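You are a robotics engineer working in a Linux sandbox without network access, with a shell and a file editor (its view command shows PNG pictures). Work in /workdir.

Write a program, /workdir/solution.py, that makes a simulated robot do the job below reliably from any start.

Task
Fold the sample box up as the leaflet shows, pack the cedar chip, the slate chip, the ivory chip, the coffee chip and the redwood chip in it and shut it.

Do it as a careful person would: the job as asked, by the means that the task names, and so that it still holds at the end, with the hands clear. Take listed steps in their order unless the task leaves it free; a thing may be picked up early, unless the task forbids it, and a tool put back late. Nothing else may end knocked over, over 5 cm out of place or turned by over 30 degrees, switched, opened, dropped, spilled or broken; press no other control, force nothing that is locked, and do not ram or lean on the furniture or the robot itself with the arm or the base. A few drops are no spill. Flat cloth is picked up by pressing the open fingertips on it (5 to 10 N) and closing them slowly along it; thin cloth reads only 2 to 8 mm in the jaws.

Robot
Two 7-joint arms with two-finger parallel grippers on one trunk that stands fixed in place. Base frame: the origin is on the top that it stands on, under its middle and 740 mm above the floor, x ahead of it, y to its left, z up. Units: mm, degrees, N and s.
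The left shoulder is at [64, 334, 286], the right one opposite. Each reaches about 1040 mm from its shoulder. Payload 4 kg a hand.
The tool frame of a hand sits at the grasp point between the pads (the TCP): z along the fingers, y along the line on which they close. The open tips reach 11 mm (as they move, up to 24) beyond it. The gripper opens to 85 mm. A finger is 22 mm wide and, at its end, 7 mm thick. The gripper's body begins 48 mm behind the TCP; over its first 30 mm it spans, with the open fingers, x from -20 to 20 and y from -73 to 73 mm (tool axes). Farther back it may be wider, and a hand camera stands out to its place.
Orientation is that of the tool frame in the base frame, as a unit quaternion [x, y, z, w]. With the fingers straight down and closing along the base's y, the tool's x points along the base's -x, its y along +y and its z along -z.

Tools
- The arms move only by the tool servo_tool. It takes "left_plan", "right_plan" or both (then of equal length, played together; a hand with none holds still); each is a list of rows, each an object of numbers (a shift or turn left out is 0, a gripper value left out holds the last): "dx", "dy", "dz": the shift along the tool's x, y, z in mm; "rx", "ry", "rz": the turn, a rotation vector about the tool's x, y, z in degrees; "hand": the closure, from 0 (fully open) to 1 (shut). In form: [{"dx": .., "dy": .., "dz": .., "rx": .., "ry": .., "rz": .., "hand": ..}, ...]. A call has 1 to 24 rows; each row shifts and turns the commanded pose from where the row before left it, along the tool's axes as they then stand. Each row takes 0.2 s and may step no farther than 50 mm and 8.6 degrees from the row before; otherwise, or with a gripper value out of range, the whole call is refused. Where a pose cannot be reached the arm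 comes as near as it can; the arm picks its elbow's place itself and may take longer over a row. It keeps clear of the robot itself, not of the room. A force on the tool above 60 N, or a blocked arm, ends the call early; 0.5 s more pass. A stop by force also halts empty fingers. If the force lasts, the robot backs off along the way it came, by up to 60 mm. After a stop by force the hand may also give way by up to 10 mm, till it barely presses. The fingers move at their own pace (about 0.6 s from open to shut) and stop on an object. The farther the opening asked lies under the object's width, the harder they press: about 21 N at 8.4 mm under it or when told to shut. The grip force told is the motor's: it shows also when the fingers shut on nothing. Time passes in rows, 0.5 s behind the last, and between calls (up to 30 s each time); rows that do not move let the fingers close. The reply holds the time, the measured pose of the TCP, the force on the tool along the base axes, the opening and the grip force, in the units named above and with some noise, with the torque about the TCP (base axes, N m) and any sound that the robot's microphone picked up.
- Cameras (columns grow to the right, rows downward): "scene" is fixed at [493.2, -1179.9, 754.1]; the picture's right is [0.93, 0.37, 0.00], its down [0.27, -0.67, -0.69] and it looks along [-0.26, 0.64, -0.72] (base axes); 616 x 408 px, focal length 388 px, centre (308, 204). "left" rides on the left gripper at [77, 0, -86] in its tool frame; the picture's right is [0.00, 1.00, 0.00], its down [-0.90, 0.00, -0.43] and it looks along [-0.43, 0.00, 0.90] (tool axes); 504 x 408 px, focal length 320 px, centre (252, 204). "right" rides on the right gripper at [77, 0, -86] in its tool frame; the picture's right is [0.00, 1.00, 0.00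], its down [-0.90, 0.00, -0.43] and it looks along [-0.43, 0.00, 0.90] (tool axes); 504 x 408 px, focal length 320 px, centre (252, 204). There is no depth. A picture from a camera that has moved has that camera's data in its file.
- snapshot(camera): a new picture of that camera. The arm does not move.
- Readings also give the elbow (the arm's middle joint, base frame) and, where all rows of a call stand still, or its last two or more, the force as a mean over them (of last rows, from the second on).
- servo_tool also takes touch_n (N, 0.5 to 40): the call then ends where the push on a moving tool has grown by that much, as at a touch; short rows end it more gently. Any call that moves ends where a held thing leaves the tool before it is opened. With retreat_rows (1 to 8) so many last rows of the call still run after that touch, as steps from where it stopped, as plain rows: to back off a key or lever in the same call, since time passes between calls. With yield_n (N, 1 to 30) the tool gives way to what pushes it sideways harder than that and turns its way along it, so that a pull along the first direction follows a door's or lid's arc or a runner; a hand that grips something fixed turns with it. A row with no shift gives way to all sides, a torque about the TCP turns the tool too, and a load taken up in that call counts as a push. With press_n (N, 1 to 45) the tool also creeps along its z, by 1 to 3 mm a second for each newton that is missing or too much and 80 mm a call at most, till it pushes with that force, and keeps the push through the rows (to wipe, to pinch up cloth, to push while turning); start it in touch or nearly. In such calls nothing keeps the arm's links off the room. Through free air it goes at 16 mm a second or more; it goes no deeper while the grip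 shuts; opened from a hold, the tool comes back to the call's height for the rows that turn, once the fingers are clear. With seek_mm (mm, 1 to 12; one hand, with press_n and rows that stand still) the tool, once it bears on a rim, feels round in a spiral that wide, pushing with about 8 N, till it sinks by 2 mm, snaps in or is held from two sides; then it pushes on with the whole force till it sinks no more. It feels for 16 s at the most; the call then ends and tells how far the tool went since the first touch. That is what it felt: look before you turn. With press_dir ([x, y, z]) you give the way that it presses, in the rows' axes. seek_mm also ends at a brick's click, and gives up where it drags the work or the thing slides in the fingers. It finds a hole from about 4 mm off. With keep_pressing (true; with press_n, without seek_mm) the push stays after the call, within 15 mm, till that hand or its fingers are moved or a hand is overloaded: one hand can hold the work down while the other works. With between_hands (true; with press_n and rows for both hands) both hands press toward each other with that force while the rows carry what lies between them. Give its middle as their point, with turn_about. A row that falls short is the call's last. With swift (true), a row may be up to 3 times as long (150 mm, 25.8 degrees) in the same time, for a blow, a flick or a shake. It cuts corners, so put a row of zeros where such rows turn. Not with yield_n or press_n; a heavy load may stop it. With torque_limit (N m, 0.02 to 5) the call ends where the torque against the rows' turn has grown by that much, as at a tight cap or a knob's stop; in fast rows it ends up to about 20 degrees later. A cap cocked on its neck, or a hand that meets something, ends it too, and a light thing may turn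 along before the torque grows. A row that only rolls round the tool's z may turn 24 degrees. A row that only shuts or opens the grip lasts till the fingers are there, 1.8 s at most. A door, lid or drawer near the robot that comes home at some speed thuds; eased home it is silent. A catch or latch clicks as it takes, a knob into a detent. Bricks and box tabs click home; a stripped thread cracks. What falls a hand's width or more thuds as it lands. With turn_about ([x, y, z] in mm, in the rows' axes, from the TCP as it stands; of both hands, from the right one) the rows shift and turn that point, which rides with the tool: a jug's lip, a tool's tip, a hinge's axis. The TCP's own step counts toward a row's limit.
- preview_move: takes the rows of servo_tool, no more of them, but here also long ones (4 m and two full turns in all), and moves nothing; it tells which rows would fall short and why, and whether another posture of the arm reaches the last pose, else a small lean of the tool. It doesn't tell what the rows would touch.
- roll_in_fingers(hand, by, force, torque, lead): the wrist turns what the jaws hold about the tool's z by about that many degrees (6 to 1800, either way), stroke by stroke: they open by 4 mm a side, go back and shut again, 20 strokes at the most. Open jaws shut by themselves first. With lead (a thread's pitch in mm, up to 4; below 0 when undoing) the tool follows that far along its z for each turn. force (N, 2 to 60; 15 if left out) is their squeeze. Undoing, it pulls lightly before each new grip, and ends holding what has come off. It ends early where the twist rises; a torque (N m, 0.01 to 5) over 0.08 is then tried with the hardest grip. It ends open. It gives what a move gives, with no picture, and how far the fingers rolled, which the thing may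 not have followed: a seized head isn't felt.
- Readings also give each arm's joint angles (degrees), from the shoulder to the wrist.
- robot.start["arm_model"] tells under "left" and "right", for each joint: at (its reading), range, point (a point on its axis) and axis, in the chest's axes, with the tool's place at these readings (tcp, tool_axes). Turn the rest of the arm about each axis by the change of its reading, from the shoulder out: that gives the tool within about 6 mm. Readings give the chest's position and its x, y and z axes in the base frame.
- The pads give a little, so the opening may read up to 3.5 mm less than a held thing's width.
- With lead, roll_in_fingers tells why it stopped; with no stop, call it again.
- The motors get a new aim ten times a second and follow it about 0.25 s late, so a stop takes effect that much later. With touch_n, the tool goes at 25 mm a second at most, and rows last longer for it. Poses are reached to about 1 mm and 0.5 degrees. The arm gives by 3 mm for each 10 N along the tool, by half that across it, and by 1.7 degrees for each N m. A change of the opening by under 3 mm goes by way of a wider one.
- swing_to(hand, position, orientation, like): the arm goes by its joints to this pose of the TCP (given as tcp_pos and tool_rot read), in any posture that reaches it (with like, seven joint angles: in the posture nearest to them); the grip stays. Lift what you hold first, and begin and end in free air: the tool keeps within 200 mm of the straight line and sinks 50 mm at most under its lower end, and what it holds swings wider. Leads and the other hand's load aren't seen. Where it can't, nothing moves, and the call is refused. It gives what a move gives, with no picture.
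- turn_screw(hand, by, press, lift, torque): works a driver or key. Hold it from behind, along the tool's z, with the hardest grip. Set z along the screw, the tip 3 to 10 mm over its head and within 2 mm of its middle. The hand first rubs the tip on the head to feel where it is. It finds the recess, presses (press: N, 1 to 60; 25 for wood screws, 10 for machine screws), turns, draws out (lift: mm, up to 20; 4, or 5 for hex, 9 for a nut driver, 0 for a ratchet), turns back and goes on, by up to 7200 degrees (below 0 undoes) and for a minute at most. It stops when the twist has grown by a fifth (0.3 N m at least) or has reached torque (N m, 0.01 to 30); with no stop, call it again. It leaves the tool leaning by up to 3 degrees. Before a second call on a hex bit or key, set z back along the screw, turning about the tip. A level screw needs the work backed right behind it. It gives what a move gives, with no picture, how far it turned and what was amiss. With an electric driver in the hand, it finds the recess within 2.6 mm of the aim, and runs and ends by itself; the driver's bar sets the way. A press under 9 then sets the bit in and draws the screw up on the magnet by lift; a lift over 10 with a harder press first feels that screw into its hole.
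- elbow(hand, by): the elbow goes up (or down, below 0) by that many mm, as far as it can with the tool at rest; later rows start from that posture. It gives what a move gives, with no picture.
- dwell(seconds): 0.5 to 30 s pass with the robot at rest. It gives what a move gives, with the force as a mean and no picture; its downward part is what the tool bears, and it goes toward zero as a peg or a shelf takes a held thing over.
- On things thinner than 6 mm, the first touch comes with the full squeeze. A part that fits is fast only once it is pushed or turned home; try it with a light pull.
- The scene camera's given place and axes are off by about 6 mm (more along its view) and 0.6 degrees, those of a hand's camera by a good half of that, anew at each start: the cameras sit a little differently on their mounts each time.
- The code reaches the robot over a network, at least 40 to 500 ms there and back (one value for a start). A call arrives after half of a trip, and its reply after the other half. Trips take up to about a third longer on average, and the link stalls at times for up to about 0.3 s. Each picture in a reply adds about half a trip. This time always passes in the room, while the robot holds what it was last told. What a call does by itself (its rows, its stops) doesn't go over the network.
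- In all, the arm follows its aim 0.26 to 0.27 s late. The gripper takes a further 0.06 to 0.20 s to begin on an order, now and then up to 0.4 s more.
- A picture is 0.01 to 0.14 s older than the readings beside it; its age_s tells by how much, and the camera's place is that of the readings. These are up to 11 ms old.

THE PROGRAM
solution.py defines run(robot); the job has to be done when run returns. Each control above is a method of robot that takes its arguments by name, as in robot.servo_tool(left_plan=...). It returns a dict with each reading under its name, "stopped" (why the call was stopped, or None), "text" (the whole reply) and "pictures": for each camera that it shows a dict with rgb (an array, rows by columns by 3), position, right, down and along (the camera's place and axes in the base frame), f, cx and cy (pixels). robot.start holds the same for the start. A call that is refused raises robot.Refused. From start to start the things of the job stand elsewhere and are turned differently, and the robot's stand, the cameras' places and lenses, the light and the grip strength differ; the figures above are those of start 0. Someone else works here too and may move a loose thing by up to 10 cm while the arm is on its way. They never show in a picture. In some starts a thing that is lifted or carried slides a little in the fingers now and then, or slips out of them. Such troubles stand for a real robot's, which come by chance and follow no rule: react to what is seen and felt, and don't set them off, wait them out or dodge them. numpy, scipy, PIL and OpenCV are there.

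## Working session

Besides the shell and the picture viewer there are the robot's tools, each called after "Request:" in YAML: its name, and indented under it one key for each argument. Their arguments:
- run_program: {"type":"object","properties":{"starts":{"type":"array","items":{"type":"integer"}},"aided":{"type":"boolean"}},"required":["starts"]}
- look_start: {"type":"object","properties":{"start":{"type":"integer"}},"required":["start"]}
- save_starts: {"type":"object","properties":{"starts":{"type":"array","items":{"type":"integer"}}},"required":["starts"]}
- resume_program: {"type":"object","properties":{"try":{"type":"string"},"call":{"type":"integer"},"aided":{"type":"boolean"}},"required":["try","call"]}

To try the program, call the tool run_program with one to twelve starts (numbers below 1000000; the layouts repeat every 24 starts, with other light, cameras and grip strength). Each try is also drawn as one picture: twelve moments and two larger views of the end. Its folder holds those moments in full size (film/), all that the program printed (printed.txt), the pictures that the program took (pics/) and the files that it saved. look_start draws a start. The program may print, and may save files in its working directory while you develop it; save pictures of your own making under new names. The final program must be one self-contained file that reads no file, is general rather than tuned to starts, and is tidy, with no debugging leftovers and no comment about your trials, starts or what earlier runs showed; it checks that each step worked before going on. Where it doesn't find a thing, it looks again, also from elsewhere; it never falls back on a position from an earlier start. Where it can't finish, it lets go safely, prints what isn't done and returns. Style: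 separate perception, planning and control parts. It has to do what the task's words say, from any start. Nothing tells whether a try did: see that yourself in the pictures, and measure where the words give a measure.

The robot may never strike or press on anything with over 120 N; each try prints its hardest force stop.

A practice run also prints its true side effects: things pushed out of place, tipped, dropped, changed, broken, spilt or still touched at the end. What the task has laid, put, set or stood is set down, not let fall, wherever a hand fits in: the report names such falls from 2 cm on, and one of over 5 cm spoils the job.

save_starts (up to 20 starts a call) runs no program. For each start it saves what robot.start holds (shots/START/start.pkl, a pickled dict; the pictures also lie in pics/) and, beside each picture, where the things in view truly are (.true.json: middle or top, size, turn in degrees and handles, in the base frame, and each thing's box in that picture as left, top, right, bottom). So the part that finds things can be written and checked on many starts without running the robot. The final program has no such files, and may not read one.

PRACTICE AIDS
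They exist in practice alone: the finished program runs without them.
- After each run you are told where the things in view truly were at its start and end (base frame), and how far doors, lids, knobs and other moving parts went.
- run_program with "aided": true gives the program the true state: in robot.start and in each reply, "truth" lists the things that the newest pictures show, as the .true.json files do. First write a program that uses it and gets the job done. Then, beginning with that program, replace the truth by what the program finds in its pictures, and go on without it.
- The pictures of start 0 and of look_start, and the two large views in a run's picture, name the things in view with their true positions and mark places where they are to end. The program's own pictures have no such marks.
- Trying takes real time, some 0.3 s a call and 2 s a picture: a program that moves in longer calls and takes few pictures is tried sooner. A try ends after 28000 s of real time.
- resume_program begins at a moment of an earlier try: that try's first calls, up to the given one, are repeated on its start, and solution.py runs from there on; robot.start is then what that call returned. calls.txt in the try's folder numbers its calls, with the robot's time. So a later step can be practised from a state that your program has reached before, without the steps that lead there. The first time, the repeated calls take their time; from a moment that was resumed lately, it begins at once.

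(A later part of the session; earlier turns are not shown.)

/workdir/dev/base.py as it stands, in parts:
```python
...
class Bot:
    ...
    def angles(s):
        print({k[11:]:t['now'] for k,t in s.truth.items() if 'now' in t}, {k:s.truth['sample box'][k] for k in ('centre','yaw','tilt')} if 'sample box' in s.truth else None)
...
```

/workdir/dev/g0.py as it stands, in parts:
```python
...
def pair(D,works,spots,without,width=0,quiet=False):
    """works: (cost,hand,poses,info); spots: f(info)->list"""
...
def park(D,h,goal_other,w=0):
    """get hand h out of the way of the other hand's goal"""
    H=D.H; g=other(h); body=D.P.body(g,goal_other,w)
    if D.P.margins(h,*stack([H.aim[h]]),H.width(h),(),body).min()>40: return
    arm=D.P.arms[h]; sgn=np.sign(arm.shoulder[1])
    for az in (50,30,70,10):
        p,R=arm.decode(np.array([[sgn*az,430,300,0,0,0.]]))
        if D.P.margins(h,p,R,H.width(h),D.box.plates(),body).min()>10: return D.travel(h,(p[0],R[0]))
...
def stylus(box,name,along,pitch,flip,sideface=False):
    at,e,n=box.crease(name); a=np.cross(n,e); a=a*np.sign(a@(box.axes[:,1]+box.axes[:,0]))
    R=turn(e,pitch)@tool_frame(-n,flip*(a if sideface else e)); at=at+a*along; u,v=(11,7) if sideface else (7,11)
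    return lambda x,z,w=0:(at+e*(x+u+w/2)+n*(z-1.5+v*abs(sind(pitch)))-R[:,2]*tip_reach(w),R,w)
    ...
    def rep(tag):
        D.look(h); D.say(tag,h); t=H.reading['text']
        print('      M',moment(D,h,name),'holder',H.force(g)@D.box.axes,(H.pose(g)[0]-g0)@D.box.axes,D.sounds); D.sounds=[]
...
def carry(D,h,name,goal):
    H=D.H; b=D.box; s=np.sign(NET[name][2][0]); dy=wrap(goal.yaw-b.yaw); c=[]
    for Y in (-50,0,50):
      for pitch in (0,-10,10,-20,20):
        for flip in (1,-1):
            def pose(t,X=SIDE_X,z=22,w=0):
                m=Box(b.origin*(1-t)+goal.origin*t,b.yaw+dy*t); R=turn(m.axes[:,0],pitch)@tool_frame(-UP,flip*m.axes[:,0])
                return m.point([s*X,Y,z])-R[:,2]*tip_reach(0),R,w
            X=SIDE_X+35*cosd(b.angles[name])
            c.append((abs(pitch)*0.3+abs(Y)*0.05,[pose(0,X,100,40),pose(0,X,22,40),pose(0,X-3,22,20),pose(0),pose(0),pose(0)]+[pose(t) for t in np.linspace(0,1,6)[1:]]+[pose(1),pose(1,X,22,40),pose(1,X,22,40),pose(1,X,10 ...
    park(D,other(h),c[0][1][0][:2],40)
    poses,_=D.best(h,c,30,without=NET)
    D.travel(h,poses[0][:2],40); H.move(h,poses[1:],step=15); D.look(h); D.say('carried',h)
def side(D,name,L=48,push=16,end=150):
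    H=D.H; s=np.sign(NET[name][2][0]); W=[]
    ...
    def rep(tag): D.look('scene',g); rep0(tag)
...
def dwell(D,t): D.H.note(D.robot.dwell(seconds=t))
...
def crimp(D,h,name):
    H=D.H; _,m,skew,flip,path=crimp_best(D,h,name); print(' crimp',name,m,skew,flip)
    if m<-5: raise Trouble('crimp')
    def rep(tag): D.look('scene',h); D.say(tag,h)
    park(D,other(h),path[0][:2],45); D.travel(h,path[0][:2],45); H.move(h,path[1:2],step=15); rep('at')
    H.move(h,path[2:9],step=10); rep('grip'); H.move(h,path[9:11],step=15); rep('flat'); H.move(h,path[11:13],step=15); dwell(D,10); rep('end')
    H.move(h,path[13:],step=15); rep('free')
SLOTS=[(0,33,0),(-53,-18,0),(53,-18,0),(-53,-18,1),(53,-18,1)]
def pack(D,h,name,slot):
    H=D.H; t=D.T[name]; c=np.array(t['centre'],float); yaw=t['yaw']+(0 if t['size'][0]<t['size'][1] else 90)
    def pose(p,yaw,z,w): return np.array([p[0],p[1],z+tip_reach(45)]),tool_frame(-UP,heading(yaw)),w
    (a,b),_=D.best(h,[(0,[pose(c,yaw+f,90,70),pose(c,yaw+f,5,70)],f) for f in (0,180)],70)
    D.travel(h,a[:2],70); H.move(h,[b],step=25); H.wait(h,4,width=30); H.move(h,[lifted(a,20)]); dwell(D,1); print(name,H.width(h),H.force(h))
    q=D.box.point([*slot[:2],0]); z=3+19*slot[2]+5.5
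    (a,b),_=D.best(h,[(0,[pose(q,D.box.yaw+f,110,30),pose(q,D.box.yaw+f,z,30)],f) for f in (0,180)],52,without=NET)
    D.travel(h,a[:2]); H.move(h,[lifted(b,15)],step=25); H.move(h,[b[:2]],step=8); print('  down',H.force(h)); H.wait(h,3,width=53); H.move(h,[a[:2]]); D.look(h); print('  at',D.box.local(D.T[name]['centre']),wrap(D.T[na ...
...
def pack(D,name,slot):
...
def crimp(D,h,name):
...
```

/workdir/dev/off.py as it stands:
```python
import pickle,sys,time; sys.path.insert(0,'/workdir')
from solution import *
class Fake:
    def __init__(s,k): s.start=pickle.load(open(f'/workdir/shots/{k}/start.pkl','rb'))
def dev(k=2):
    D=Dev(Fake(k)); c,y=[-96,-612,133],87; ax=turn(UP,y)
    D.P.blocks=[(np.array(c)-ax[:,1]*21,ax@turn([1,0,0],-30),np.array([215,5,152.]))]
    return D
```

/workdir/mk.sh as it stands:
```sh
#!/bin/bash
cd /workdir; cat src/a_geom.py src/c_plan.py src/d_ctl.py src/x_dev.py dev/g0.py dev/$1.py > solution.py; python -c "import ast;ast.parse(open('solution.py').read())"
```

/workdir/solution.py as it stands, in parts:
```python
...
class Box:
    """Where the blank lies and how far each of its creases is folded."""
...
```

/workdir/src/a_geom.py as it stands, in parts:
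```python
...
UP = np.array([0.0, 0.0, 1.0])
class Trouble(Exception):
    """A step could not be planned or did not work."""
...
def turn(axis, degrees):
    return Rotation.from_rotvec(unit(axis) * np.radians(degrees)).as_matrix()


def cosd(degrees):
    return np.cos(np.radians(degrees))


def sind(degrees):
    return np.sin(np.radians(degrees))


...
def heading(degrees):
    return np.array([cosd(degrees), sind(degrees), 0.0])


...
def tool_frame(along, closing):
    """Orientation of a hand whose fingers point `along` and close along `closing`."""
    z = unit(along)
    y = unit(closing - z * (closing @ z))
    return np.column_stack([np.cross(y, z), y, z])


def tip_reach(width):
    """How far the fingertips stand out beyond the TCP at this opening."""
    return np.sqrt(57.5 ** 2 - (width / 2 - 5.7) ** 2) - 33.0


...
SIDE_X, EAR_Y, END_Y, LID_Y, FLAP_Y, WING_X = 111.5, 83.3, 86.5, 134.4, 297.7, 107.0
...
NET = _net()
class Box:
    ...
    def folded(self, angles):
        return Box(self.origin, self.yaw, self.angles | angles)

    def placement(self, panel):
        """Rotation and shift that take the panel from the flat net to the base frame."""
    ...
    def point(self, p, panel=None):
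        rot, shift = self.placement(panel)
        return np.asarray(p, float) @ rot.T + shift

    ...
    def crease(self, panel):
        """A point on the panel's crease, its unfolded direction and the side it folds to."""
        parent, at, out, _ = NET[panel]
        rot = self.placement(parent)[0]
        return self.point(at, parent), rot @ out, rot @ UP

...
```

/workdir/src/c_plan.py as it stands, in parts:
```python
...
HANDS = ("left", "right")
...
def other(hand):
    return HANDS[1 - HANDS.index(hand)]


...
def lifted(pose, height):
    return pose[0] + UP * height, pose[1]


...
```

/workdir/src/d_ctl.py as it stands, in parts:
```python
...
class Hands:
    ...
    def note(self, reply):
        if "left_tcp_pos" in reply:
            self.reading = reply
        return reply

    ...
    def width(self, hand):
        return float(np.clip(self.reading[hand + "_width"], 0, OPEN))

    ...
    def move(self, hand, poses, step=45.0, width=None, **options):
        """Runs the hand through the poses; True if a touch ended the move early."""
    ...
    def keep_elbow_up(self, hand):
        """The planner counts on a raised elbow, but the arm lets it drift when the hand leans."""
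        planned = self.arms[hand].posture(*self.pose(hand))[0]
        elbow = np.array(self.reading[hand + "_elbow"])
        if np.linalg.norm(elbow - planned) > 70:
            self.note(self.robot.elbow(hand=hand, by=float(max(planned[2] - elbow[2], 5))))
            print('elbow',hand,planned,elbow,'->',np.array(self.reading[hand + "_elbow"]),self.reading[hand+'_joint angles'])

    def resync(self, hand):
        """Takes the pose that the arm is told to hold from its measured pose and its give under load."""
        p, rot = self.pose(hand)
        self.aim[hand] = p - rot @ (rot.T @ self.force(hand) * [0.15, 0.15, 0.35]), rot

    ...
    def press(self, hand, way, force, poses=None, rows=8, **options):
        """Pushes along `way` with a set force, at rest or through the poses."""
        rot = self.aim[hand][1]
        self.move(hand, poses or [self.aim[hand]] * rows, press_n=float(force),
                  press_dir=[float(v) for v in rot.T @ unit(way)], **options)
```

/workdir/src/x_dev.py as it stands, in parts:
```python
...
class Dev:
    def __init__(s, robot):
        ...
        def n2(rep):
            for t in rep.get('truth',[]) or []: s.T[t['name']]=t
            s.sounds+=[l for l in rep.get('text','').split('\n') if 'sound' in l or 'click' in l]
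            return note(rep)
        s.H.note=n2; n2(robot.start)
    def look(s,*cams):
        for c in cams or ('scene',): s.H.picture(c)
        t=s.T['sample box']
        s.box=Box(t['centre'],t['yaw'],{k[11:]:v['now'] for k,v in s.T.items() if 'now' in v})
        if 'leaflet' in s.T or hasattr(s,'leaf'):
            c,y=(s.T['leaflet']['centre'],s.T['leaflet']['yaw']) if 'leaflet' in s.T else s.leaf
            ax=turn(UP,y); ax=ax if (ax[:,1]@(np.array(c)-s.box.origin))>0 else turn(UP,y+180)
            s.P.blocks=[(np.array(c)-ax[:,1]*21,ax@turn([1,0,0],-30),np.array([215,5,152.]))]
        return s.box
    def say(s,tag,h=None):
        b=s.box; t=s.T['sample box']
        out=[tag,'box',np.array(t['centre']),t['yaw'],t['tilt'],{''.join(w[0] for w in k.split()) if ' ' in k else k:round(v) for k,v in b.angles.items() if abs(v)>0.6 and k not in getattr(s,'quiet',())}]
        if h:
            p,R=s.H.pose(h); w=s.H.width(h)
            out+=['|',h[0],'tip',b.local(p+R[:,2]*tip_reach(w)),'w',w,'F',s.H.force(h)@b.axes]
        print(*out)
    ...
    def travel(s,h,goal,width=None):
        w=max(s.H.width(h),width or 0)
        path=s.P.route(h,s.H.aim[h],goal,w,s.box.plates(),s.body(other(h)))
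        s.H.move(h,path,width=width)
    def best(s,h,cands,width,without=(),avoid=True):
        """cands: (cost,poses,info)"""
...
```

View /workdir/runs/059_start2/film.png

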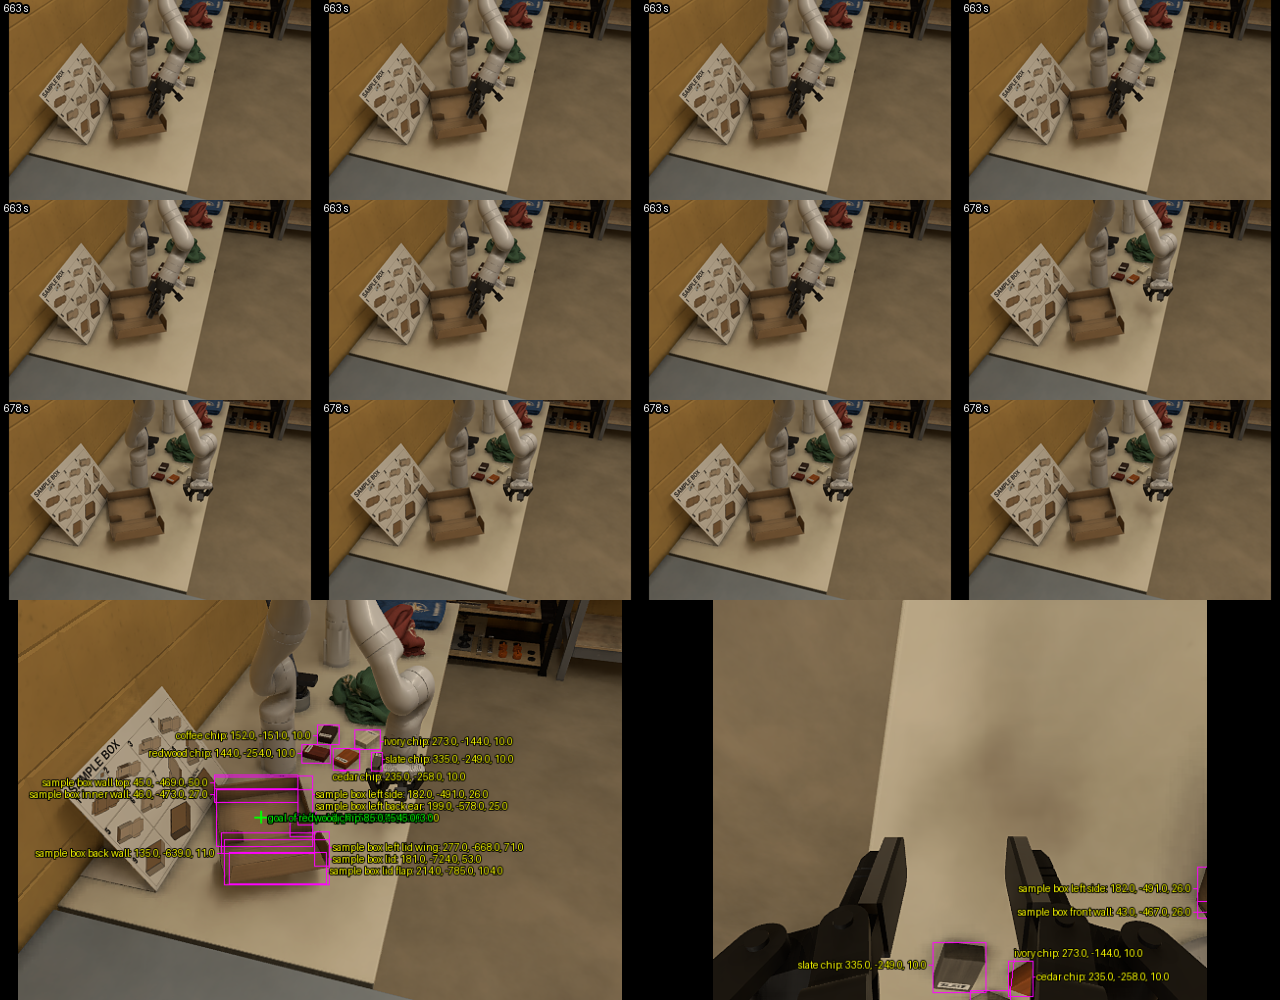

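```bash
cd /workdir; python - <<'E'
s=open('src/x_dev.py').read()
s=s.replace("            return note(rep)","            if rep.get('stopped'): print('STOP',rep['stopped'],rep['left_width'],rep['right_width'],rep['right_tcp_pos'])\n            return note(rep)")
open('src/x_dev.py','w').write(s)
s=open('src/d_ctl.py').read()
s=s.replace("""            print('elbow',hand,planned,elbow,'->',np.array(self.reading[hand + "_elbow"]),self.reading[hand+'_joint angles'])\n""","")
open('src/d_ctl.py','w').write(s)
s=open('dev/g0.py').read()
s=s.replace("D.travel(h,poses[0][:2],40); H.move(h,poses[1:],step=15); D.look(h); D.say('carried',h)\ndef side","D.travel(h,poses[0][:2],40); H.move(h,poses[1:6],step=15); print('gripped',H.width(h)); H.move(h,poses[6:11],step=15); print('moved',H.width(h)); H.move(h,poses[11:],step=15); D.look(h); D.say('carried',h)\ndef side")
open('dev/g0.py','w').write(s)
E
./mk.sh g2
```

```text
(no output)
```

Request:
resume_program:
  try: "055_start2"
  call: 360
  aided: true

```text
start 2: the program crashed; ended at 679 s after 10 calls; force stops 0; side effects: none; picture: runs/060_start2/film.png
truly, at the start (base frame, mm): sample box middle [285.0, -547.0, 2.0], turned -179.0 degrees; cedar chip middle [235.0, -258.0, 10.0], turned -21.0 degrees; sample box inside top [285.0, -548.0, 3.0], turned -179.0 degrees; slate chip middle [335.0, -249.0, 10.0], turned -178.0 degrees; ivory chip middle [273.0, -144.0, 10.0], turned 155.0 degrees; coffee chip middle [152.0, -151.0, 10.0], turned -4.0 degrees; redwood chip middle [144.0, -254.0, 10.0], turned -98.0 degrees; sample box left side middle [420.0, -544.0, 2.0], turned to 0.0 degrees (shut 90.0, open 0.0); sample box left back ear middle [422.0, -654.0, 2.0], turned to 0.0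 degrees (shut 90.0, open 0.0); sample box left front ear middle [418.0, -431.0, 2.0], turned to -0.0 degrees (shut 90.0, open 0.0); sample box left lid wing middle [415.0, -763.0, 2.0], turned to 0.0 degrees (shut 90.0, open 0.0); sample box back wall middle [287.0, -657.0, 2.0], turned to -0.0 degrees (shut 90.0, open 0.0); sample box front wall middle [282.0, -436.0, 2.0], turned to -0.0 degrees (shut 90.0, open 0.0); sample box lid middle [289.0, -763.0, 2.0], turned to 0.0 degrees (shut 90.0, open 0.0); sample box wall top middle [282.0, -408.0, 2.0], turned to -0.0 degrees (shut 90.0, open 0.0); sample box inner wall middle [281.0, -382.0, 2.0], turned to -0.0 degrees (shut 90.0, open 0.0)
truly, at the end (base frame, mm): sample box middle [84.0, -543.0, 2.0], turned -152.0 degrees; cedar chip middle [235.0, -258.0, 10.0], turned -21.0 degrees; sample box inside top [85.0, -545.0, 3.0], turned -152.0 degrees; slate chip middle [335.0, -249.0, 10.0], turned -178.0 degrees; ivory chip middle [273.0, -144.0, 10.0], turned 155.0 degrees; coffee chip middle [152.0, -151.0, 10.0], turned -4.0 degrees; redwood chip middle [144.0, -254.0, 10.0], turned -98.0 degrees; sample box left lid wing middle [276.0, -668.0, 71.0], turned to 79.1 degrees (shut 90.0, open 0.0); sample box left back ear middle [199.0, -579.0, 25.0], turned to 85.6 degrees (shut 90.0, open 0.0); sample box left side middle [182.0, -491.0, 26.0], turned to 90.9 degrees (shut 90.0, open 0.0); sample box lid middle [181.0, -724.0, 53.0], turned to -1.1 degrees (shut 90.0, open 0.0); sample box back wall middle [135.0, -639.0, 11.0], turned to 24.2 degrees (shut 90.0, open 0.0); sample box lid flap middle [214.0, -785.0, 104.0], turned to 82.7 degrees (shut 90.0, open 0.0); sample box wall top middle [45.0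, -469.0, 50.0], turned to 83.8 degrees (shut 90.0, open 0.0); sample box inner wall middle [46.0, -473.0, 27.0], turned to 95.2 degrees (shut 90.0, open 0.0); sample box front wall middle [43.0, -467.0, 26.0], turned to 89.4 degrees (shut 90.0, open 0.0)
truly, parts that move: sample box left side turns from 90 (shut) to 0 (open) degrees: 0 at the start, 0 to 90.9 on the way, 90.9 at the end; sample box left back ear turns from 90 (shut) to 0 (open) degrees: 0 at the start, 0 to 85.6 on the way, 85.6 at the end; sample box left front ear turns from 90 (shut) to 0 (open) degrees: -0 at the start, -0 to -0 on the way, -0 at the end; sample box left lid wing turns from 90 (shut) to 0 (open) degrees: 0 at the start, 0 to 79.1 on the way, 79.1 at the end; sample box back wall turns from 90 (shut) to 0 (open) degrees: -0 at the start, -0 to 24.3 on the way, 24.2 at the end; sample box front wall turns from 90 (shut) to 0 (open) degrees: -0 at the start, -0 to 89.4 on the way, 89.4 at the end; sample box lid turns from 90 (shut) to 0 (open) degrees: 0 at the start, -1.1 to 0 on the way, -1.1 at the end; sample box wall top turns from 90 (shut) to 0 (open) degrees: -0 at the start, -0 to 83.8 on the way, 83.8 at the end
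 best right 26.0 (50, -10)
gripped 0.0
moved 0.0
carried box [  84. -543.    2.] -152.0 0 {'bw': 24, 'lid': -1, 'lf': 83, 'rlw': 82, 'llw': 79} | r tip [-296.9  122.7   99.9] w 39.9 F [ 0.2 -0.   0.3]
 crimp left lid wing -26.122700252151926 0 1
Traceback (most recent call last):
  File "solution.py", line 890, in run
    D.look(); crimp(D,'right','left lid wing')
              ~~~~~^^^^^^^^^^^^^^^^^^^^^^^^^^^
  File "solution.py", line 880, in crimp
    if m<-5: raise Trouble('crimp')
             ^^^^^^^^^^^^^^^^^^^^^^
<run_path>.Trouble: crimp
```

```bash
cd /workdir; sed -i "s/s.box=Box(t\['centre'\],t\['yaw'\],{k/s.box=Box(t['centre'],t['yaw'],getattr(s,'known',{})|{k/" src/x_dev.py; cat >> dev/g0.py <<'E'
def setup(robot):
    D=Dev(robot); D.leaf=([-96,-612,133],87); D.quiet=['front wall','wall top','inner wall','left front ear','right front ear','left side','right side','left back ear','right back ear']
    D.known=dict.fromkeys(D.quiet,89.)|{'back wall':24,'left lid wing':80,'right lid wing':80,'lid flap':83}; D.look('scene','right','left'); return D
E
cat > dev/g2.py <<'E'
def run(robot):
    D=setup(robot)
    carry(D,'right','left side',Box((250,-500),195))
    D.look(); crimp(D,'right','left lid wing')
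    carry(D,'right','right side',Box((190,-590),268))
    for n in ('lid flap','right lid wing'): D.look(); crimp(D,'right',n)
E
./mk.sh g2; grep -c known solution.py
```

```text
2
```

Request:
resume_program:
  try: "055_start2"
  call: 360
  aided: true

```text
start 2: the program ran to its end; ended at 839 s after 122 calls; force stops 0; side effects: none; picture: runs/061_start2/film.png
truly, at the start (base frame, mm): sample box middle [285.0, -547.0, 2.0], turned -179.0 degrees; cedar chip middle [235.0, -258.0, 10.0], turned -21.0 degrees; sample box inside top [285.0, -548.0, 3.0], turned -179.0 degrees; slate chip middle [335.0, -249.0, 10.0], turned -178.0 degrees; ivory chip middle [273.0, -144.0, 10.0], turned 155.0 degrees; coffee chip middle [152.0, -151.0, 10.0], turned -4.0 degrees; redwood chip middle [144.0, -254.0, 10.0], turned -98.0 degrees; sample box left side middle [420.0, -544.0, 2.0], turned to 0.0 degrees (shut 90.0, open 0.0); sample box left back ear middle [422.0, -654.0, 2.0], turned to 0.0 degrees (shut 90.0, open 0.0); sample box left front ear middle [418.0, -431.0, 2.0], turned to -0.0 degrees (shut 90.0, open 0.0); sample box left lid wing middle [415.0, -763.0, 2.0], turned to 0.0 degrees (shut 90.0, open 0.0); sample box back wall middle [287.0, -657.0, 2.0], turned to -0.0 degrees (shut 90.0, open 0.0); sample box front wall middle [282.0, -436.0, 2.0], turned to -0.0 degrees (shut 90.0, open 0.0); sample box lid middle [289.0, -763.0, 2.0], turned to 0.0 degrees (shut 90.0, open 0.0); sample box wall top middle [282.0, -408.0, 2.0], turned to -0.0 degrees (shut 90.0, open 0.0); sample box inner wall middle [281.0, -382.0, 2.0], turned to -0.0 degrees (shut 90.0, open 0.0)
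truly, at the end (base frame, mm): sample box middle [160.0, -569.0, 2.0], turned -89.0 degrees; sample box inside top [162.0, -568.0, 3.0], turned -89.0 degrees; slate chip middle [335.0, -249.0, 10.0], turned -178.0 degrees; ivory chip middle [273.0, -144.0, 10.0], turned 155.0 degrees; coffee chip middle [152.0, -151.0, 10.0], turned -4.0 degrees; sample box right lid wing middle [364.0, -676.0, 69.0], turned to 81.6 degrees (shut 90.0, open 0.0); sample box lid middle [367.0, -566.0, 51.0], turned to -1.4 degrees (shut 90.0, open 0.0); sample box right back ear middle [245.0, -652.0, 26.0], turned to 88.0 degrees (shut 90.0, open 0.0); sample box lid flap middle [438.0, -565.0, 100.0], turned to 82.4 degrees (shut 90.0, open 0.0); sample box back wall middle [269.0, -567.0, 11.0], turned to 23.2 degrees (shut 90.0, open 0.0); sample box right side middle [162.0, -680.0, 26.0], turned to 89.8 degrees (shut 90.0, open 0.0); sample box left lid wing middle [362.0, -456.0, 69.0], turned to 79.5 degrees (shut 90.0, open 0.0); sample box left back ear middle [245.0, -483.0, 25.0], turned to 85.3 degrees (shut 90.0, open 0.0); sample box wall top middle [77.0, -569.0, 50.0], turned to 83.9 degrees (shut 90.0, open 0.0); sample box inner wall middle [81.0, -569.0, 27.0], turned to 95.2 degrees (shut 90.0, open 0.0); sample box front wall middle [73.0, -570.0, 26.0], turned to 89.4 degrees (shut 90.0, open 0.0)
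truly, parts that move: sample box left side turns from 90 (shut) to 0 (open) degrees: 0 at the start, 0 to 90.2 on the way, 90.1 at the end; sample box left back ear turns from 90 (shut) to 0 (open) degrees: 0 at the start, 0 to 85.5 on the way, 85.3 at the end; sample box left front ear turns from 90 (shut) to 0 (open) degrees: -0 at the start, -0 to 89.6 on the way, 89.6 at the end; sample box left lid wing turns from 90 (shut) to 0 (open) degrees: 0 at the start, 0 to 134.6 on the way, 79.5 at the end; sample box back wall turns from 90 (shut) to 0 (open) degrees: -0 at the start, -0 to 24.4 on the way, 23.2 at the end; sample box front wall turns from 90 (shut) to 0 (open) degrees: -0 at the start, -0 to 89.4 on the way, 89.4 at the end; sample box lid turns from 90 (shut) to 0 (open) degrees: 0 at the start, -1.8 to 0.8 on the way, -1.4 at the end; sample box wall top turns from 90 (shut) to 0 (open) degrees: -0 at the start, -0 to 83.9 on the way, 83.9 at the end
77.   98. ] w 2.7 F [0.2 0.4 0.2]
lean box [ 195. -590.   35.] -92.0 22 {'bw': 24, 'lf': 135, 'rlw': 81, 'llw': 80} | r tip [  1.3 277.7  19.1] w 2.8 F [0.3 0.  0.5]
13 box [ 187. -591.   35.] -92.0 23 {'bw': 24, 'lid': -1, 'lf': 124, 'rlw': 81, 'llw': 80} | r tip [  1.  282.6  17.3] w 5.0 F [-0.2 -0.8  0.7]
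14 box [ 174. -590.   35.] -92.0 23 {'bw': 24, 'lid': -1, 'lf': 99, 'rlw': 81, 'llw': 80} | r tip [  2.  293.6  15.4] w 14.5 F [-0.1  0.2  1. ]
15 box [ 168. -590.   34.] -92.0 22 {'bw': 24, 'lid': -1, 'lf': 85, 'rlw': 81, 'llw': 80} | r tip [  1.2 296.1  14. ] w 21.1 F [-0.6 -0.   0.4]
16 box [ 166. -590.   32.] -92.0 20 {'bw': 24, 'lid': -1, 'lf': 82, 'rlw': 81, 'llw': 80} | r tip [  0.6 293.1  15.4] w 25.8 F [-0.1 -0.5  0.5]
17 box [ 165. -590.   29.] -92.0 19 {'bw': 24, 'lid': -1, 'lf': 82, 'rlw': 81, 'llw': 80} | r tip [  0.4 284.4  15.9] w 31.7 F [0.3 0.6 1.1]
end box [ 165. -590.   29.] -92.0 19 {'bw': 24, 'lid': -1, 'lf': 82, 'rlw': 81, 'llw': 80} | r tip [  0.2 284.1  15.9] w 31.7 F [ 0.7 -0.1 -0.8]
free box [ 160. -589.    2.] -92.0 0 {'bw': 23, 'lid': -2, 'lf': 82, 'rlw': 81, 'llw': 80} | r tip [  1.2 261.2 160.4] w 39.8 F [ 0.1 -1.1 -0.3]
 crimp right lid wing 10.74988965682303 0 -1
grip box [ 161. -590.    2.] -92.0 0 {'bw': 23, 'lid': -2, 'lf': 82, 'rlw': 81, 'llw': 80} | r tip [109.9 214.   71.9] w 3.1 F [ 0.  -0.9  0.9]
lean box [ 170. -587.   36.] -93.0 23 {'bw': 23, 'lid': 1, 'lf': 82, 'rlw': 135, 'llw': 80} | r tip [ 93.7 223.9  17.1] w 2.9 F [-0.   0.3  1.1]
13 box [ 169. -573.   35.] -92.0 23 {'bw': 23, 'lf': 82, 'rlw': 111, 'llw': 80} | r tip [107.9 224.3  15.4] w 6.5 F [-0.2  0.4  0.7]
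14 box [ 169. -569.   35.] -92.0 23 {'bw': 23, 'lid': -1, 'lf': 82, 'rlw': 98, 'llw': 80} | r tip [109.3 224.6  13.7] w 14.2 F [0.8 0.3 0.7]
15 box [ 168. -569.   35.] -90.0 22 {'bw': 24, 'lid': -1, 'lf': 82, 'rlw': 83, 'llw': 80} | r tip [113.4 221.9  12.6] w 20.8 F [ 0.   0.4 -0.1]
16 box [ 165. -568.   29.] -90.0 19 {'bw': 23, 'lid': -1, 'lf': 82, 'rlw': 82, 'llw': 80} | r tip [109.2 224.9  14.8] w 25.4 F [-0.3  0.6  0.2]
17 box [ 165. -568.   27.] -89.0 17 {'bw': 23, 'lid': -1, 'lf': 82, 'rlw': 82, 'llw': 80} | r tip [103.4 223.4  15.4] w 31.8 F [ 0.1 -0.4  0.2]
end box [ 165. -568.   27.] -89.0 17 {'bw': 23, 'lid': -1, 'lf': 82, 'rlw': 82, 'llw': 80} | r tip [103.4 223.4  15.4] w 31.8 F [0.1 0.3 0.6]
free box [ 160. -569.    2.] -89.0 0 {'bw': 23, 'lid': -1, 'lf': 82, 'rlw': 82, 'llw': 80} | r tip [120.2 181.6 143.3] w 39.7 F [ 0.1  0.2 -0.4]
```

```bash
cd /workdir; tail -1 runs/061_start2/calls.txt
cat >> dev/g0.py <<'E'
def iron_path(b,name,skew,flip,tau=16,stand=45,wend=24):
    lam=b.angles['back wall']; c5=b.angles['lid']
    def pose(w,k=0,up=0,tau=tau):
        s=b.folded({'back wall':lam*k,'lid':c5*k}); c,e,n=s.crease(name)
        if 'wing' in name: c=c+s.placement('lid')[0][:,1]*8
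        zt=-(n*cosd(tau)-e*sind(tau)); y=-e*cosd(tau)-n*sind(tau)
        R=turn(e,skew)@tool_frame(zt,flip*y); y=R[:,1]*flip
        tip=c-e*stand+n*(1.5+7*sind(tau)+11*abs(sind(skew))+up)-y*w/2
        return tip-R[:,2]*tip_reach(w),R,w
    return [pose(72,1,80),pose(72,1,3),pose(72,0.5),pose(72,0.1)]+[pose(w) for w in np.linspace(72,wend,9)]+[pose(w) for w in (35,48,60,72)]+[pose(72,0.5),pose(72,1,3),pose(72,1,80)]
def iron(D,h,name,**kw):
    H=D.H
    path,_=D.best(h,[(abs(sk),iron_path(D.box,name,sk,fl,**kw),(sk,fl)) for sk in (-15,0,15) for fl in (1,-1)],60,without=NET)
    def rep(tag): D.look('scene',h); D.say(tag,h)
    D.travel(h,path[0][:2],72); H.move(h,path[1:5],step=15); H.press(h,-UP,18,rows=6); rep('pressed')
    dz=H.aim[h][0][2]-path[4][0][2]; print('dz',dz); low=[(p+UP*dz,R,w) for p,R,w in path]
    for k in (5,7,9,11): H.move(h,low[k:k+2],step=8); rep(k)
    dwell(D,10); rep('end')
    H.move(h,low[13:17]+path[17:],step=12); rep('free')
E
cat > dev/g2.py <<'E'
def run(robot):
    D=setup(robot)
    for n in ('right lid wing','left lid wing','lid flap'): D.look(); iron(D,'right',n)
E
./mk.sh g2;  cat > dev/m2.py <<'E'
import sys; sys.path.insert(0,'dev'); exec(open('dev/off.py').read())
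D=dev(2)
A={'left side':88,'right side':88,'left front ear':90,'right front ear':90,'left back ear':88,'right back ear':88,'front wall':90,'wall top':90,'inner wall':90,'back wall':24,'left lid wing':80,'right lid wing':80,'lid flap':83}
def stop(*a,**k): raise Trouble('x')
D.travel=stop; D.box=Box((160,-569),271,A)
for n in ('right lid wing','left lid wing','lid flap'):
    try: iron(D,'right',n)
    except Trouble: pass
E
python dev/m2.py
```

```text
482 838.6 s snapshot
 best right 1.5 (-15, -1)
 best right 35.0 (0, 1)
 best right 41.7 (15, 1)
```

Request:
resume_program:
  try: "061_start2"
  call: 482
  aided: true

```text
start 2: the program ran to its end; ended at 973 s after 97 calls; force stops 0; side effects: none; picture: runs/062_start2/film.png
truly, at the start (base frame, mm): sample box middle [285.0, -547.0, 2.0], turned -179.0 degrees; cedar chip middle [235.0, -258.0, 10.0], turned -21.0 degrees; sample box inside top [285.0, -548.0, 3.0], turned -179.0 degrees; slate chip middle [335.0, -249.0, 10.0], turned -178.0 degrees; ivory chip middle [273.0, -144.0, 10.0], turned 155.0 degrees; coffee chip middle [152.0, -151.0, 10.0], turned -4.0 degrees; redwood chip middle [144.0, -254.0, 10.0], turned -98.0 degrees; sample box left side middle [420.0, -544.0, 2.0], turned to 0.0 degrees (shut 90.0, open 0.0); sample box left back ear middle [422.0, -654.0, 2.0], turned to 0.0 degrees (shut 90.0, open 0.0); sample box left front ear middle [418.0, -431.0, 2.0], turned to -0.0 degrees (shut 90.0, open 0.0); sample box left lid wing middle [415.0, -763.0, 2.0], turned to 0.0 degrees (shut 90.0, open 0.0); sample box back wall middle [287.0, -657.0, 2.0], turned to -0.0 degrees (shut 90.0, open 0.0); sample box front wall middle [282.0, -436.0, 2.0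], turned to -0.0 degrees (shut 90.0, open 0.0); sample box lid middle [289.0, -763.0, 2.0], turned to 0.0 degrees (shut 90.0, open 0.0); sample box wall top middle [282.0, -408.0, 2.0], turned to -0.0 degrees (shut 90.0, open 0.0); sample box inner wall middle [281.0, -382.0, 2.0], turned to -0.0 degrees (shut 90.0, open 0.0)
truly, at the end (base frame, mm): sample box middle [132.0, -590.0, 2.0], turned -86.0 degrees; sample box inside top [134.0, -589.0, 3.0], turned -86.0 degrees; slate chip middle [335.0, -249.0, 10.0], turned -178.0 degrees; ivory chip middle [273.0, -144.0, 10.0], turned 155.0 degrees; redwood chip middle [144.0, -254.0, 10.0], turned -98.0 degrees; sample box lid flap middle [409.0, -568.0, 100.0], turned to 82.5 degrees (shut 90.0, open 0.0); sample box lid middle [338.0, -574.0, 51.0], turned to -1.0 degrees (shut 90.0, open 0.0); sample box left lid wing middle [326.0, -464.0, 69.0], turned to 79.7 degrees (shut 90.0, open 0.0); sample box right lid wing middle [343.0, -684.0, 69.0], turned to 81.3 degrees (shut 90.0, open 0.0); sample box back wall middle [241.0, -581.0, 11.0], turned to 23.0 degrees (shut 90.0, open 0.0); sample box left back ear middle [211.0, -499.0, 25.0], turned to 85.0 degrees (shut 90.0, open 0.0); sample box right back ear middle [223.0, -668.0, 26.0], turned to 87.8 degrees (shut 90.0, open 0.0); sample box left side middle [124.0, -478.0, 26.0], turned to 90.0 degrees (shut 90.0, open 0.0); sample box right side middle [141.0, -701.0, 26.0], turned to 89.8 degrees (shut 90.0, open 0.0); sample box wall top middle [49.0, -596.0, 50.0], turned to 83.9 degrees (shut 90.0, open 0.0); sample box inner wall middle [53.0, -596.0, 27.0], turned to 95.2 degrees (shut 90.0, open 0.0)
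truly, parts that move: sample box left side turns from 90 (shut) to 0 (open) degrees: 0 at the start, 0 to 90.1 on the way, 90 at the end; sample box left back ear turns from 90 (shut) to 0 (open) degrees: 0 at the start, 0 to 85.5 on the way, 85 at the end; sample box left front ear turns from 90 (shut) to 0 (open) degrees: -0 at the start, -0 to -0 on the way, -0 at the end; sample box left lid wing turns from 90 (shut) to 0 (open) degrees: 0 at the start, 0 to 134.6 on the way, 79.7 at the end; sample box back wall turns from 90 (shut) to 0 (open) degrees: -0 at the start, -0 to 24.4 on the way, 23 at the end; sample box front wall turns from 90 (shut) to 0 (open) degrees: -0 at the start, -0 to 89.4 on the way, 89.4 at the end; sample box lid turns from 90 (shut) to 0 (open) degrees: 0 at the start, -1.8 to 0.8 on the way, -1 at the end; sample box wall top turns from 90 (shut) to 0 (open) degrees: -0 at the start, -0 to 83.9 on the way, 83.9 at the end
'rlw': 102, 'llw': 80} | r tip [103.4 225.3  -0.7] w 26.2 F [2.9 0.4 9.1]
end box [ 162. -558.   35.] -85.0 23 {'bw': 23, 'lf': 82, 'rlw': 102, 'llw': 80} | r tip [103.4 225.4  -0.6] w 25.1 F [2.2 0.7 8.7]
free box [ 154. -559.    2.] -85.0 0 {'bw': 23, 'lid': -1, 'lf': 82, 'rlw': 82, 'llw': 80} | r tip [120.4 187.5 145.3] w 72.4 F [-0.5  0.4 -0.2]
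 best right 33.0 (0, 1)
pressed box [ 162. -554.   35.] -85.0 23 {'bw': 23, 'lf': 82, 'rlw': 82, 'llw': 80} | r tip [-89.2 226.2   1.5] w 74.4 F [ 1.4 -1.1  4.7]
dz -15.657644093420751
5 box [ 161. -555.   35.] -86.0 23 {'bw': 23, 'lf': 82, 'rlw': 82, 'llw': 91} | r tip [-93.8 223.8  -1.5] w 60.4 F [-1.2  2.3  3.1]
7 box [ 160. -557.   35.] -86.0 23 {'bw': 23, 'lf': 82, 'rlw': 82, 'llw': 106} | r tip [-90.5 224.   -2.8] w 47.7 F [-1.5 -0.6  5.2]
9 box [ 160. -562.   35.] -87.0 23 {'bw': 23, 'lf': 82, 'rlw': 81, 'llw': 106} | r tip [-95.5 223.5  -3.8] w 37.2 F [-3.7  0.4  5.4]
STOP stopped in row 2 (right hand): the held thing left the tool; the commanded pose is now the measured one 0.2 22.8 [379.2, -464.4, 21.1]
11 box [ 164. -582.   35.] -86.0 22 {'bw': 22, 'lf': 82, 'rlw': 81, 'llw': 98} | r tip [-104.2  223.7   -3.1] w 24.5 F [-4.  -2.4 15.1]
end box [ 164. -582.   35.] -86.0 22 {'bw': 22, 'lf': 82, 'rlw': 81, 'llw': 99} | r tip [-103.4  223.7   -3.3] w 25.4 F [-4.  -2.8 14.2]
free box [ 157. -585.    2.] -86.0 0 {'bw': 22, 'lid': -1, 'lf': 82, 'rlw': 81, 'llw': 80} | r tip [-125.3  183.7  142.6] w 72.5 F [-0.1 -0.5 -0.3]
 best right 1.5 (0, 1)
pressed box [ 168. -585.   34.] -86.0 22 {'bw': 22, 'lf': 82, 'rlw': 81, 'llw': 80} | r tip [  0.4 275.1   1. ] w 74.9 F [ 0.  -2.8  5.7]
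dz -16.764242092555826
5 box [ 167. -585.   34.] -86.0 22 {'bw': 22, 'lf': 92, 'rlw': 81, 'llw': 80} | r tip [ -0.7 274.5  -1. ] w 60.7 F [1.4 2.5 3.1]
7 box [ 165. -585.   35.] -86.0 22 {'bw': 22, 'lf': 106, 'rlw': 81, 'llw': 80} | r tip [ -1.3 271.7  -2.5] w 49.9 F [1.8 2.2 4.1]
9 box [ 144. -587.   34.] -86.0 22 {'bw': 23, 'lf': 91, 'rlw': 81, 'llw': 80} | r tip [ -1.7 285.7  -4.2] w 36.8 F [-0.3  1.6  5.2]
11 box [ 140. -589.   34.] -86.0 22 {'bw': 23, 'lid': -1, 'lf': 101, 'rlw': 81, 'llw': 80} | r tip [ -3.3 287.3  -3.3] w 24.9 F [0.4 6.  9.1]
end box [ 140. -589.   34.] -86.0 22 {'bw': 23, 'lid': -1, 'lf': 101, 'rlw': 81, 'llw': 80} | r tip [ -3.3 287.1  -3.3] w 25.1 F [-0.6  4.8  9.4]
free box [ 132. -590.    2.] -86.0 0 {'bw': 23, 'lid': -1, 'lf': 82, 'rlw': 81, 'llw': 80} | r tip [ -4.2 263.9 160.6] w 71.6 F [0.6 1.  0. ]
```

```bash
cd /workdir; tail -1 runs/062_start2/calls.txt
cat >> dev/g0.py <<'E'
def rocked(b,k=1):
    r=Box(b.origin,b.yaw,b.angles); Q=turn(b.axes[:,0],-k*b.angles['back wall']); pv=b.point([0,END_Y,1.5])
    r._placed[None]=(Q@b.axes,pv+Q@(b.origin-pv)); return r
def flatten_path(b,name,along,pitch,flip,end=163):
    at,e,n=b.crease(name)
    if 'wing' in name: along+=8
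    pose=stylus(b,name,along,pitch,flip,True); r=30
    return [pose(25,110),pose(20,32)]+[pose(r*cosd(t)+1.5*sind(t)-1,1.5+r*sind(t)-1.5*cosd(t)) for t in (90,105,120,135,150,end)]+[pose(-15,30),pose(10,40),pose(20,110)]
def flatten_plan(D,name,quiet=False):
    real=D.box; D.box=b=rocked(real); s=np.sign(NET[name][2][0])
    W=[(abs(pitch)*0.7,h,[flatten_path(b,name,al,pitch,flip)[k] for k in (0,1,7)],(al,pitch,flip)) for h in HANDS for al in ((0,) if s else (-50,0,50)) for pitch in range(-20,21,10) for flip in (1,-1)]
    P=D.P; pt=b.point; b.point=lambda p,panel=None: pt(p,panel or 'lid') if np.ndim(p)==2 else pt(p,panel)
    try: return pair(D,W,lambda i:[(0,X,Y) for X in (-50,-25,0,25,50) for Y in (160,190,225)],[name],0,quiet)
    finally: D.box=real
def flatten(D,name):
    H=D.H; h,poses,info,hp=flatten_plan(D,name); g=other(h); b=D.box; pv=b.point([0,END_Y,1.5]); lam=b.angles['back wall']
    tip=hp[0]+hp[1][:,2]*tip_reach(0); arc=[(hp[0]-tip+pv+turn(b.axes[:,0],lam*k)@(tip-pv),hp[1]) for k in (1,.66,.33,.05)]
    park(D,h,lifted(arc[0],60)); D.travel(g,lifted(arc[0],60),0); H.move(g,arc,step=15); H.press(g,-UP,18,keep_pressing=True)
    def rep(tag): D.look('scene',h); D.say(tag,h)
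    D.box=rocked(b); path=flatten_path(D.box,name,*info); D.travel(h,path[0][:2],0); H.move(h,path[1:6],step=10); rep('mid'); H.move(h,path[6:8],step=6); dwell(D,10); rep('end')
    H.move(h,path[8:],step=15); H.resync(g); H.move(g,arc[::-1]+[lifted(arc[0],60)],step=12); H.aim[g]=H.pose(g); rep('free')
E
./mk.sh g2;  cat > dev/m2.py <<'E'
import sys; sys.path.insert(0,'dev'); exec(open('dev/off.py').read())
D=dev(2)
A={'left side':88,'right side':88,'left front ear':90,'right front ear':90,'left back ear':88,'right back ear':88,'front wall':90,'wall top':90,'inner wall':90,'back wall':24,'left lid wing':80,'right lid wing':80,'lid flap':83}
def f(x,y,yaw,n):
    c=np.array([x,y,0])-heading(yaw+90)*215; D.box=Box(c,yaw,A)
    try: b=flatten_plan(D,n,True); return '%3d%s'%(b[0],b[1][0])
    except Trouble: return '  - '
for x,y in ((320,-450),(300,-540)):
    for yaw in (0,30,240,270,300,330): print(x,y,yaw,(np.array([x,y,0])-heading(yaw+90)*215)[:2],[f(x,y,yaw,n) for n in ('lid flap','left lid wing','right lid wing')])
E
python dev/m2.py
```

```text
579 972.8 s snapshot
320 -450 0 [ 320. -665.] ['-11r', '  - ', '-22r']
320 -450 30 [ 427.5 -636.2] [' 17r', '-15r', '-16r']
320 -450 240 [ 133.8 -342.5] ['-26r', '-16r', '-19r']
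320 -450 270 [ 105. -450.] ['-26r', ' -9r', '-26r']
320 -450 300 [ 133.8 -557.5] ['-22r', '  - ', '-24r']
320 -450 330 [ 212.5 -636.2] ['-20r', '-11l', '-24r']
300 -540 0 [ 300. -755.] ['  0r', ' -7r', '-16r']
300 -540 30 [ 407.5 -726.2] ['  - ', ' -9r', '-13r']
300 -540 240 [ 113.8 -432.5] ['-20r', '-11r', '-20r']
300 -540 270 [  85. -540.] ['-18r', ' -1r', '-20r']
300 -540 300 [ 113.8 -647.5] ['-18r', '  - ', '-18r']
300 -540 330 [ 192.5 -726.2] ['-18r', '  - ', '-18r']
```

```bash
cd /workdir; sed -i 's/^for x,y in .*/for x,y in ((335,-540),):/; s/for yaw in (0,30,240,270,300,330)/for yaw in (262,270)/' dev/m2.py; python dev/m2.py; cat > dev/g2.py <<'E'
def run(robot):
    D=setup(robot); D.quiet+=['back wall']
    carry(D,'right','right side',Box((122,-510),262))
    for n in ('right lid wing','left lid wing','lid flap'): D.look(); flatten(D,n)
    carry(D,'right','left side',Box((300,-490),200))
    D.look()
    for n,s in zip(('cedar','redwood','slate','coffee','ivory'),SLOTS): pack(D,n+' chip',s)
    D.look(); D.say('end')
E
./mk.sh g2
```

```text
335 -540 262 [ 122.1 -510.1] ['-19r', ' -7r', '-19r']
335 -540 270 [ 120. -540.] ['-18r', '  3r', '-18r']
```

```bash
cd /workdir; sed -i 's/Box((122,-510),262)/Box((122,-535),266)/' dev/g2.py; ./mk.sh g2
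```

```text
(no output)
```

Request:
resume_program:
  try: "062_start2"
  call: 579
  aided: true

```text
start 2: the program crashed; ended at 980 s after 6 calls; force stops 0; side effects: none; picture: runs/063_start2/film.png
truly, at the start (base frame, mm): sample box middle [285.0, -547.0, 2.0], turned -179.0 degrees; cedar chip middle [235.0, -258.0, 10.0], turned -21.0 degrees; sample box inside top [285.0, -548.0, 3.0], turned -179.0 degrees; slate chip middle [335.0, -249.0, 10.0], turned -178.0 degrees; ivory chip middle [273.0, -144.0, 10.0], turned 155.0 degrees; coffee chip middle [152.0, -151.0, 10.0], turned -4.0 degrees; redwood chip middle [144.0, -254.0, 10.0], turned -98.0 degrees; sample box left side middle [420.0, -544.0, 2.0], turned to 0.0 degrees (shut 90.0, open 0.0); sample box left back ear middle [422.0, -654.0, 2.0], turned to 0.0 degrees (shut 90.0, open 0.0); sample box left front ear middle [418.0, -431.0, 2.0], turned to -0.0 degrees (shut 90.0, open 0.0); sample box left lid wing middle [415.0, -763.0, 2.0], turned to 0.0 degrees (shut 90.0, open 0.0); sample box back wall middle [287.0, -657.0, 2.0], turned to -0.0 degrees (shut 90.0, open 0.0); sample box front wall middle [282.0, -436.0, 2.0], turned to -0.0 degrees (shut 90.0, open 0.0); sample box lid middle [289.0, -763.0, 2.0], turned to 0.0 degrees (shut 90.0, open 0.0); sample box wall top middle [282.0, -408.0, 2.0], turned to -0.0 degrees (shut 90.0, open 0.0); sample box inner wall middle [281.0, -382.0, 2.0], turned to -0.0 degrees (shut 90.0, open 0.0)
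truly, at the end (base frame, mm): sample box middle [132.0, -590.0, 2.0], turned -86.0 degrees; cedar chip middle [235.0, -258.0, 10.0], turned -21.0 degrees; sample box inside top [134.0, -589.0, 3.0], turned -86.0 degrees; slate chip middle [335.0, -249.0, 10.0], turned -178.0 degrees; ivory chip middle [273.0, -144.0, 10.0], turned 155.0 degrees; coffee chip middle [152.0, -151.0, 10.0], turned -4.0 degrees; redwood chip middle [144.0, -254.0, 10.0], turned -98.0 degrees; sample box right side middle [141.0, -701.0, 26.0], turned to 89.8 degrees (shut 90.0, open 0.0); sample box right back ear middle [223.0, -668.0, 26.0], turned to 87.8 degrees (shut 90.0, open 0.0); sample box right front ear middle [56.0, -678.0, 26.0], turned to 89.6 degrees (shut 90.0, open 0.0); sample box wall top middle [49.0, -596.0, 50.0], turned to 83.9 degrees (shut 90.0, open 0.0); sample box inner wall middle [53.0, -596.0, 27.0], turned to 95.2 degrees (shut 90.0, open 0.0); sample box back wall middle [241.0, -581.0, 11.0], turned to 23.0 degrees (shut 90.0, open 0.0); sample box front wall middle [46.0, -596.0, 26.0], turned to 89.4 degrees (shut 90.0, open 0.0); sample box right lid wing middle [343.0, -684.0, 69.0], turned to 81.3 degrees (shut 90.0, open 0.0); sample box left back ear middle [211.0, -499.0, 25.0], turned to 85.0 degrees (shut 90.0, open 0.0)
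truly, parts that move: sample box left side turns from 90 (shut) to 0 (open) degrees: 0 at the start, 0 to 90.1 on the way, 90 at the end; sample box left back ear turns from 90 (shut) to 0 (open) degrees: 0 at the start, 0 to 85.3 on the way, 85 at the end; sample box left front ear turns from 90 (shut) to 0 (open) degrees: -0 at the start, -0 to -0 on the way, -0 at the end; sample box left lid wing turns from 90 (shut) to 0 (open) degrees: 0 at the start, 0 to 106 on the way, 79.7 at the end; sample box back wall turns from 90 (shut) to 0 (open) degrees: -0 at the start, -0 to 23.2 on the way, 23 at the end; sample box front wall turns from 90 (shut) to 0 (open) degrees: -0 at the start, -0 to 89.4 on the way, 89.4 at the end; sample box lid turns from 90 (shut) to 0 (open) degrees: 0 at the start, -1.5 to 0 on the way, -1 at the end; sample box wall top turns from 90 (shut) to 0 (open) degrees: -0 at the start, -0 to 83.9 on the way, 83.9 at the end
 best right 13.0 (0, 0)
Traceback (most recent call last):
  File "solution.py", line 932, in run
    carry(D,'right','right side',Box((122,-535),266))
    ~~~~~^^^^^^^^^^^^^^^^^^^^^^^^^^^^^^^^^^^^^^^^^^^^
  File "solution.py", line 621, in carry
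    D.travel(h,poses[0][:2],40); H.move(h,poses[1:6],step=15); print('gripped',H.width(h)); H.move(h,poses[6:11],step=15); print('moved',H.width(h)); H.move(h,poses[11:],step=15); D.look(h); D.say('carried',h)
    ~~~~~~~~^^^^^^^^^^^^^^^^^^^
  File "solution.py", line 490, in travel
    s.H.move(h,path,width=width)
    ~~~~~~~~^^^^^^^^^^^^^^^^^^^^
  File "solution.py", line 421, in move
    raise Trouble(f"the {hand} hand was stopped: {reply['stopped'] or reply['text'][:300]}")
<run_path>.Trouble: the right hand was stopped: time_s: 980.3
left_tcp_pos: [333.2, 659.6, 306.3]
left_tool_rot: [0.907, 0.422, 0.002, -0.003]
left_force: [0.0, 0.3, 0.3]
left_moment: [0.0, -0.01, -0.02]
left_width: 0.2
left_gripper_force: 34.5
left_joint angles: [-23.1, 18.4, 37.8, 87.8, -11.2, 77.3, 12.0]
left_elbow: [182.6, 389.4, 684.8]
right
```

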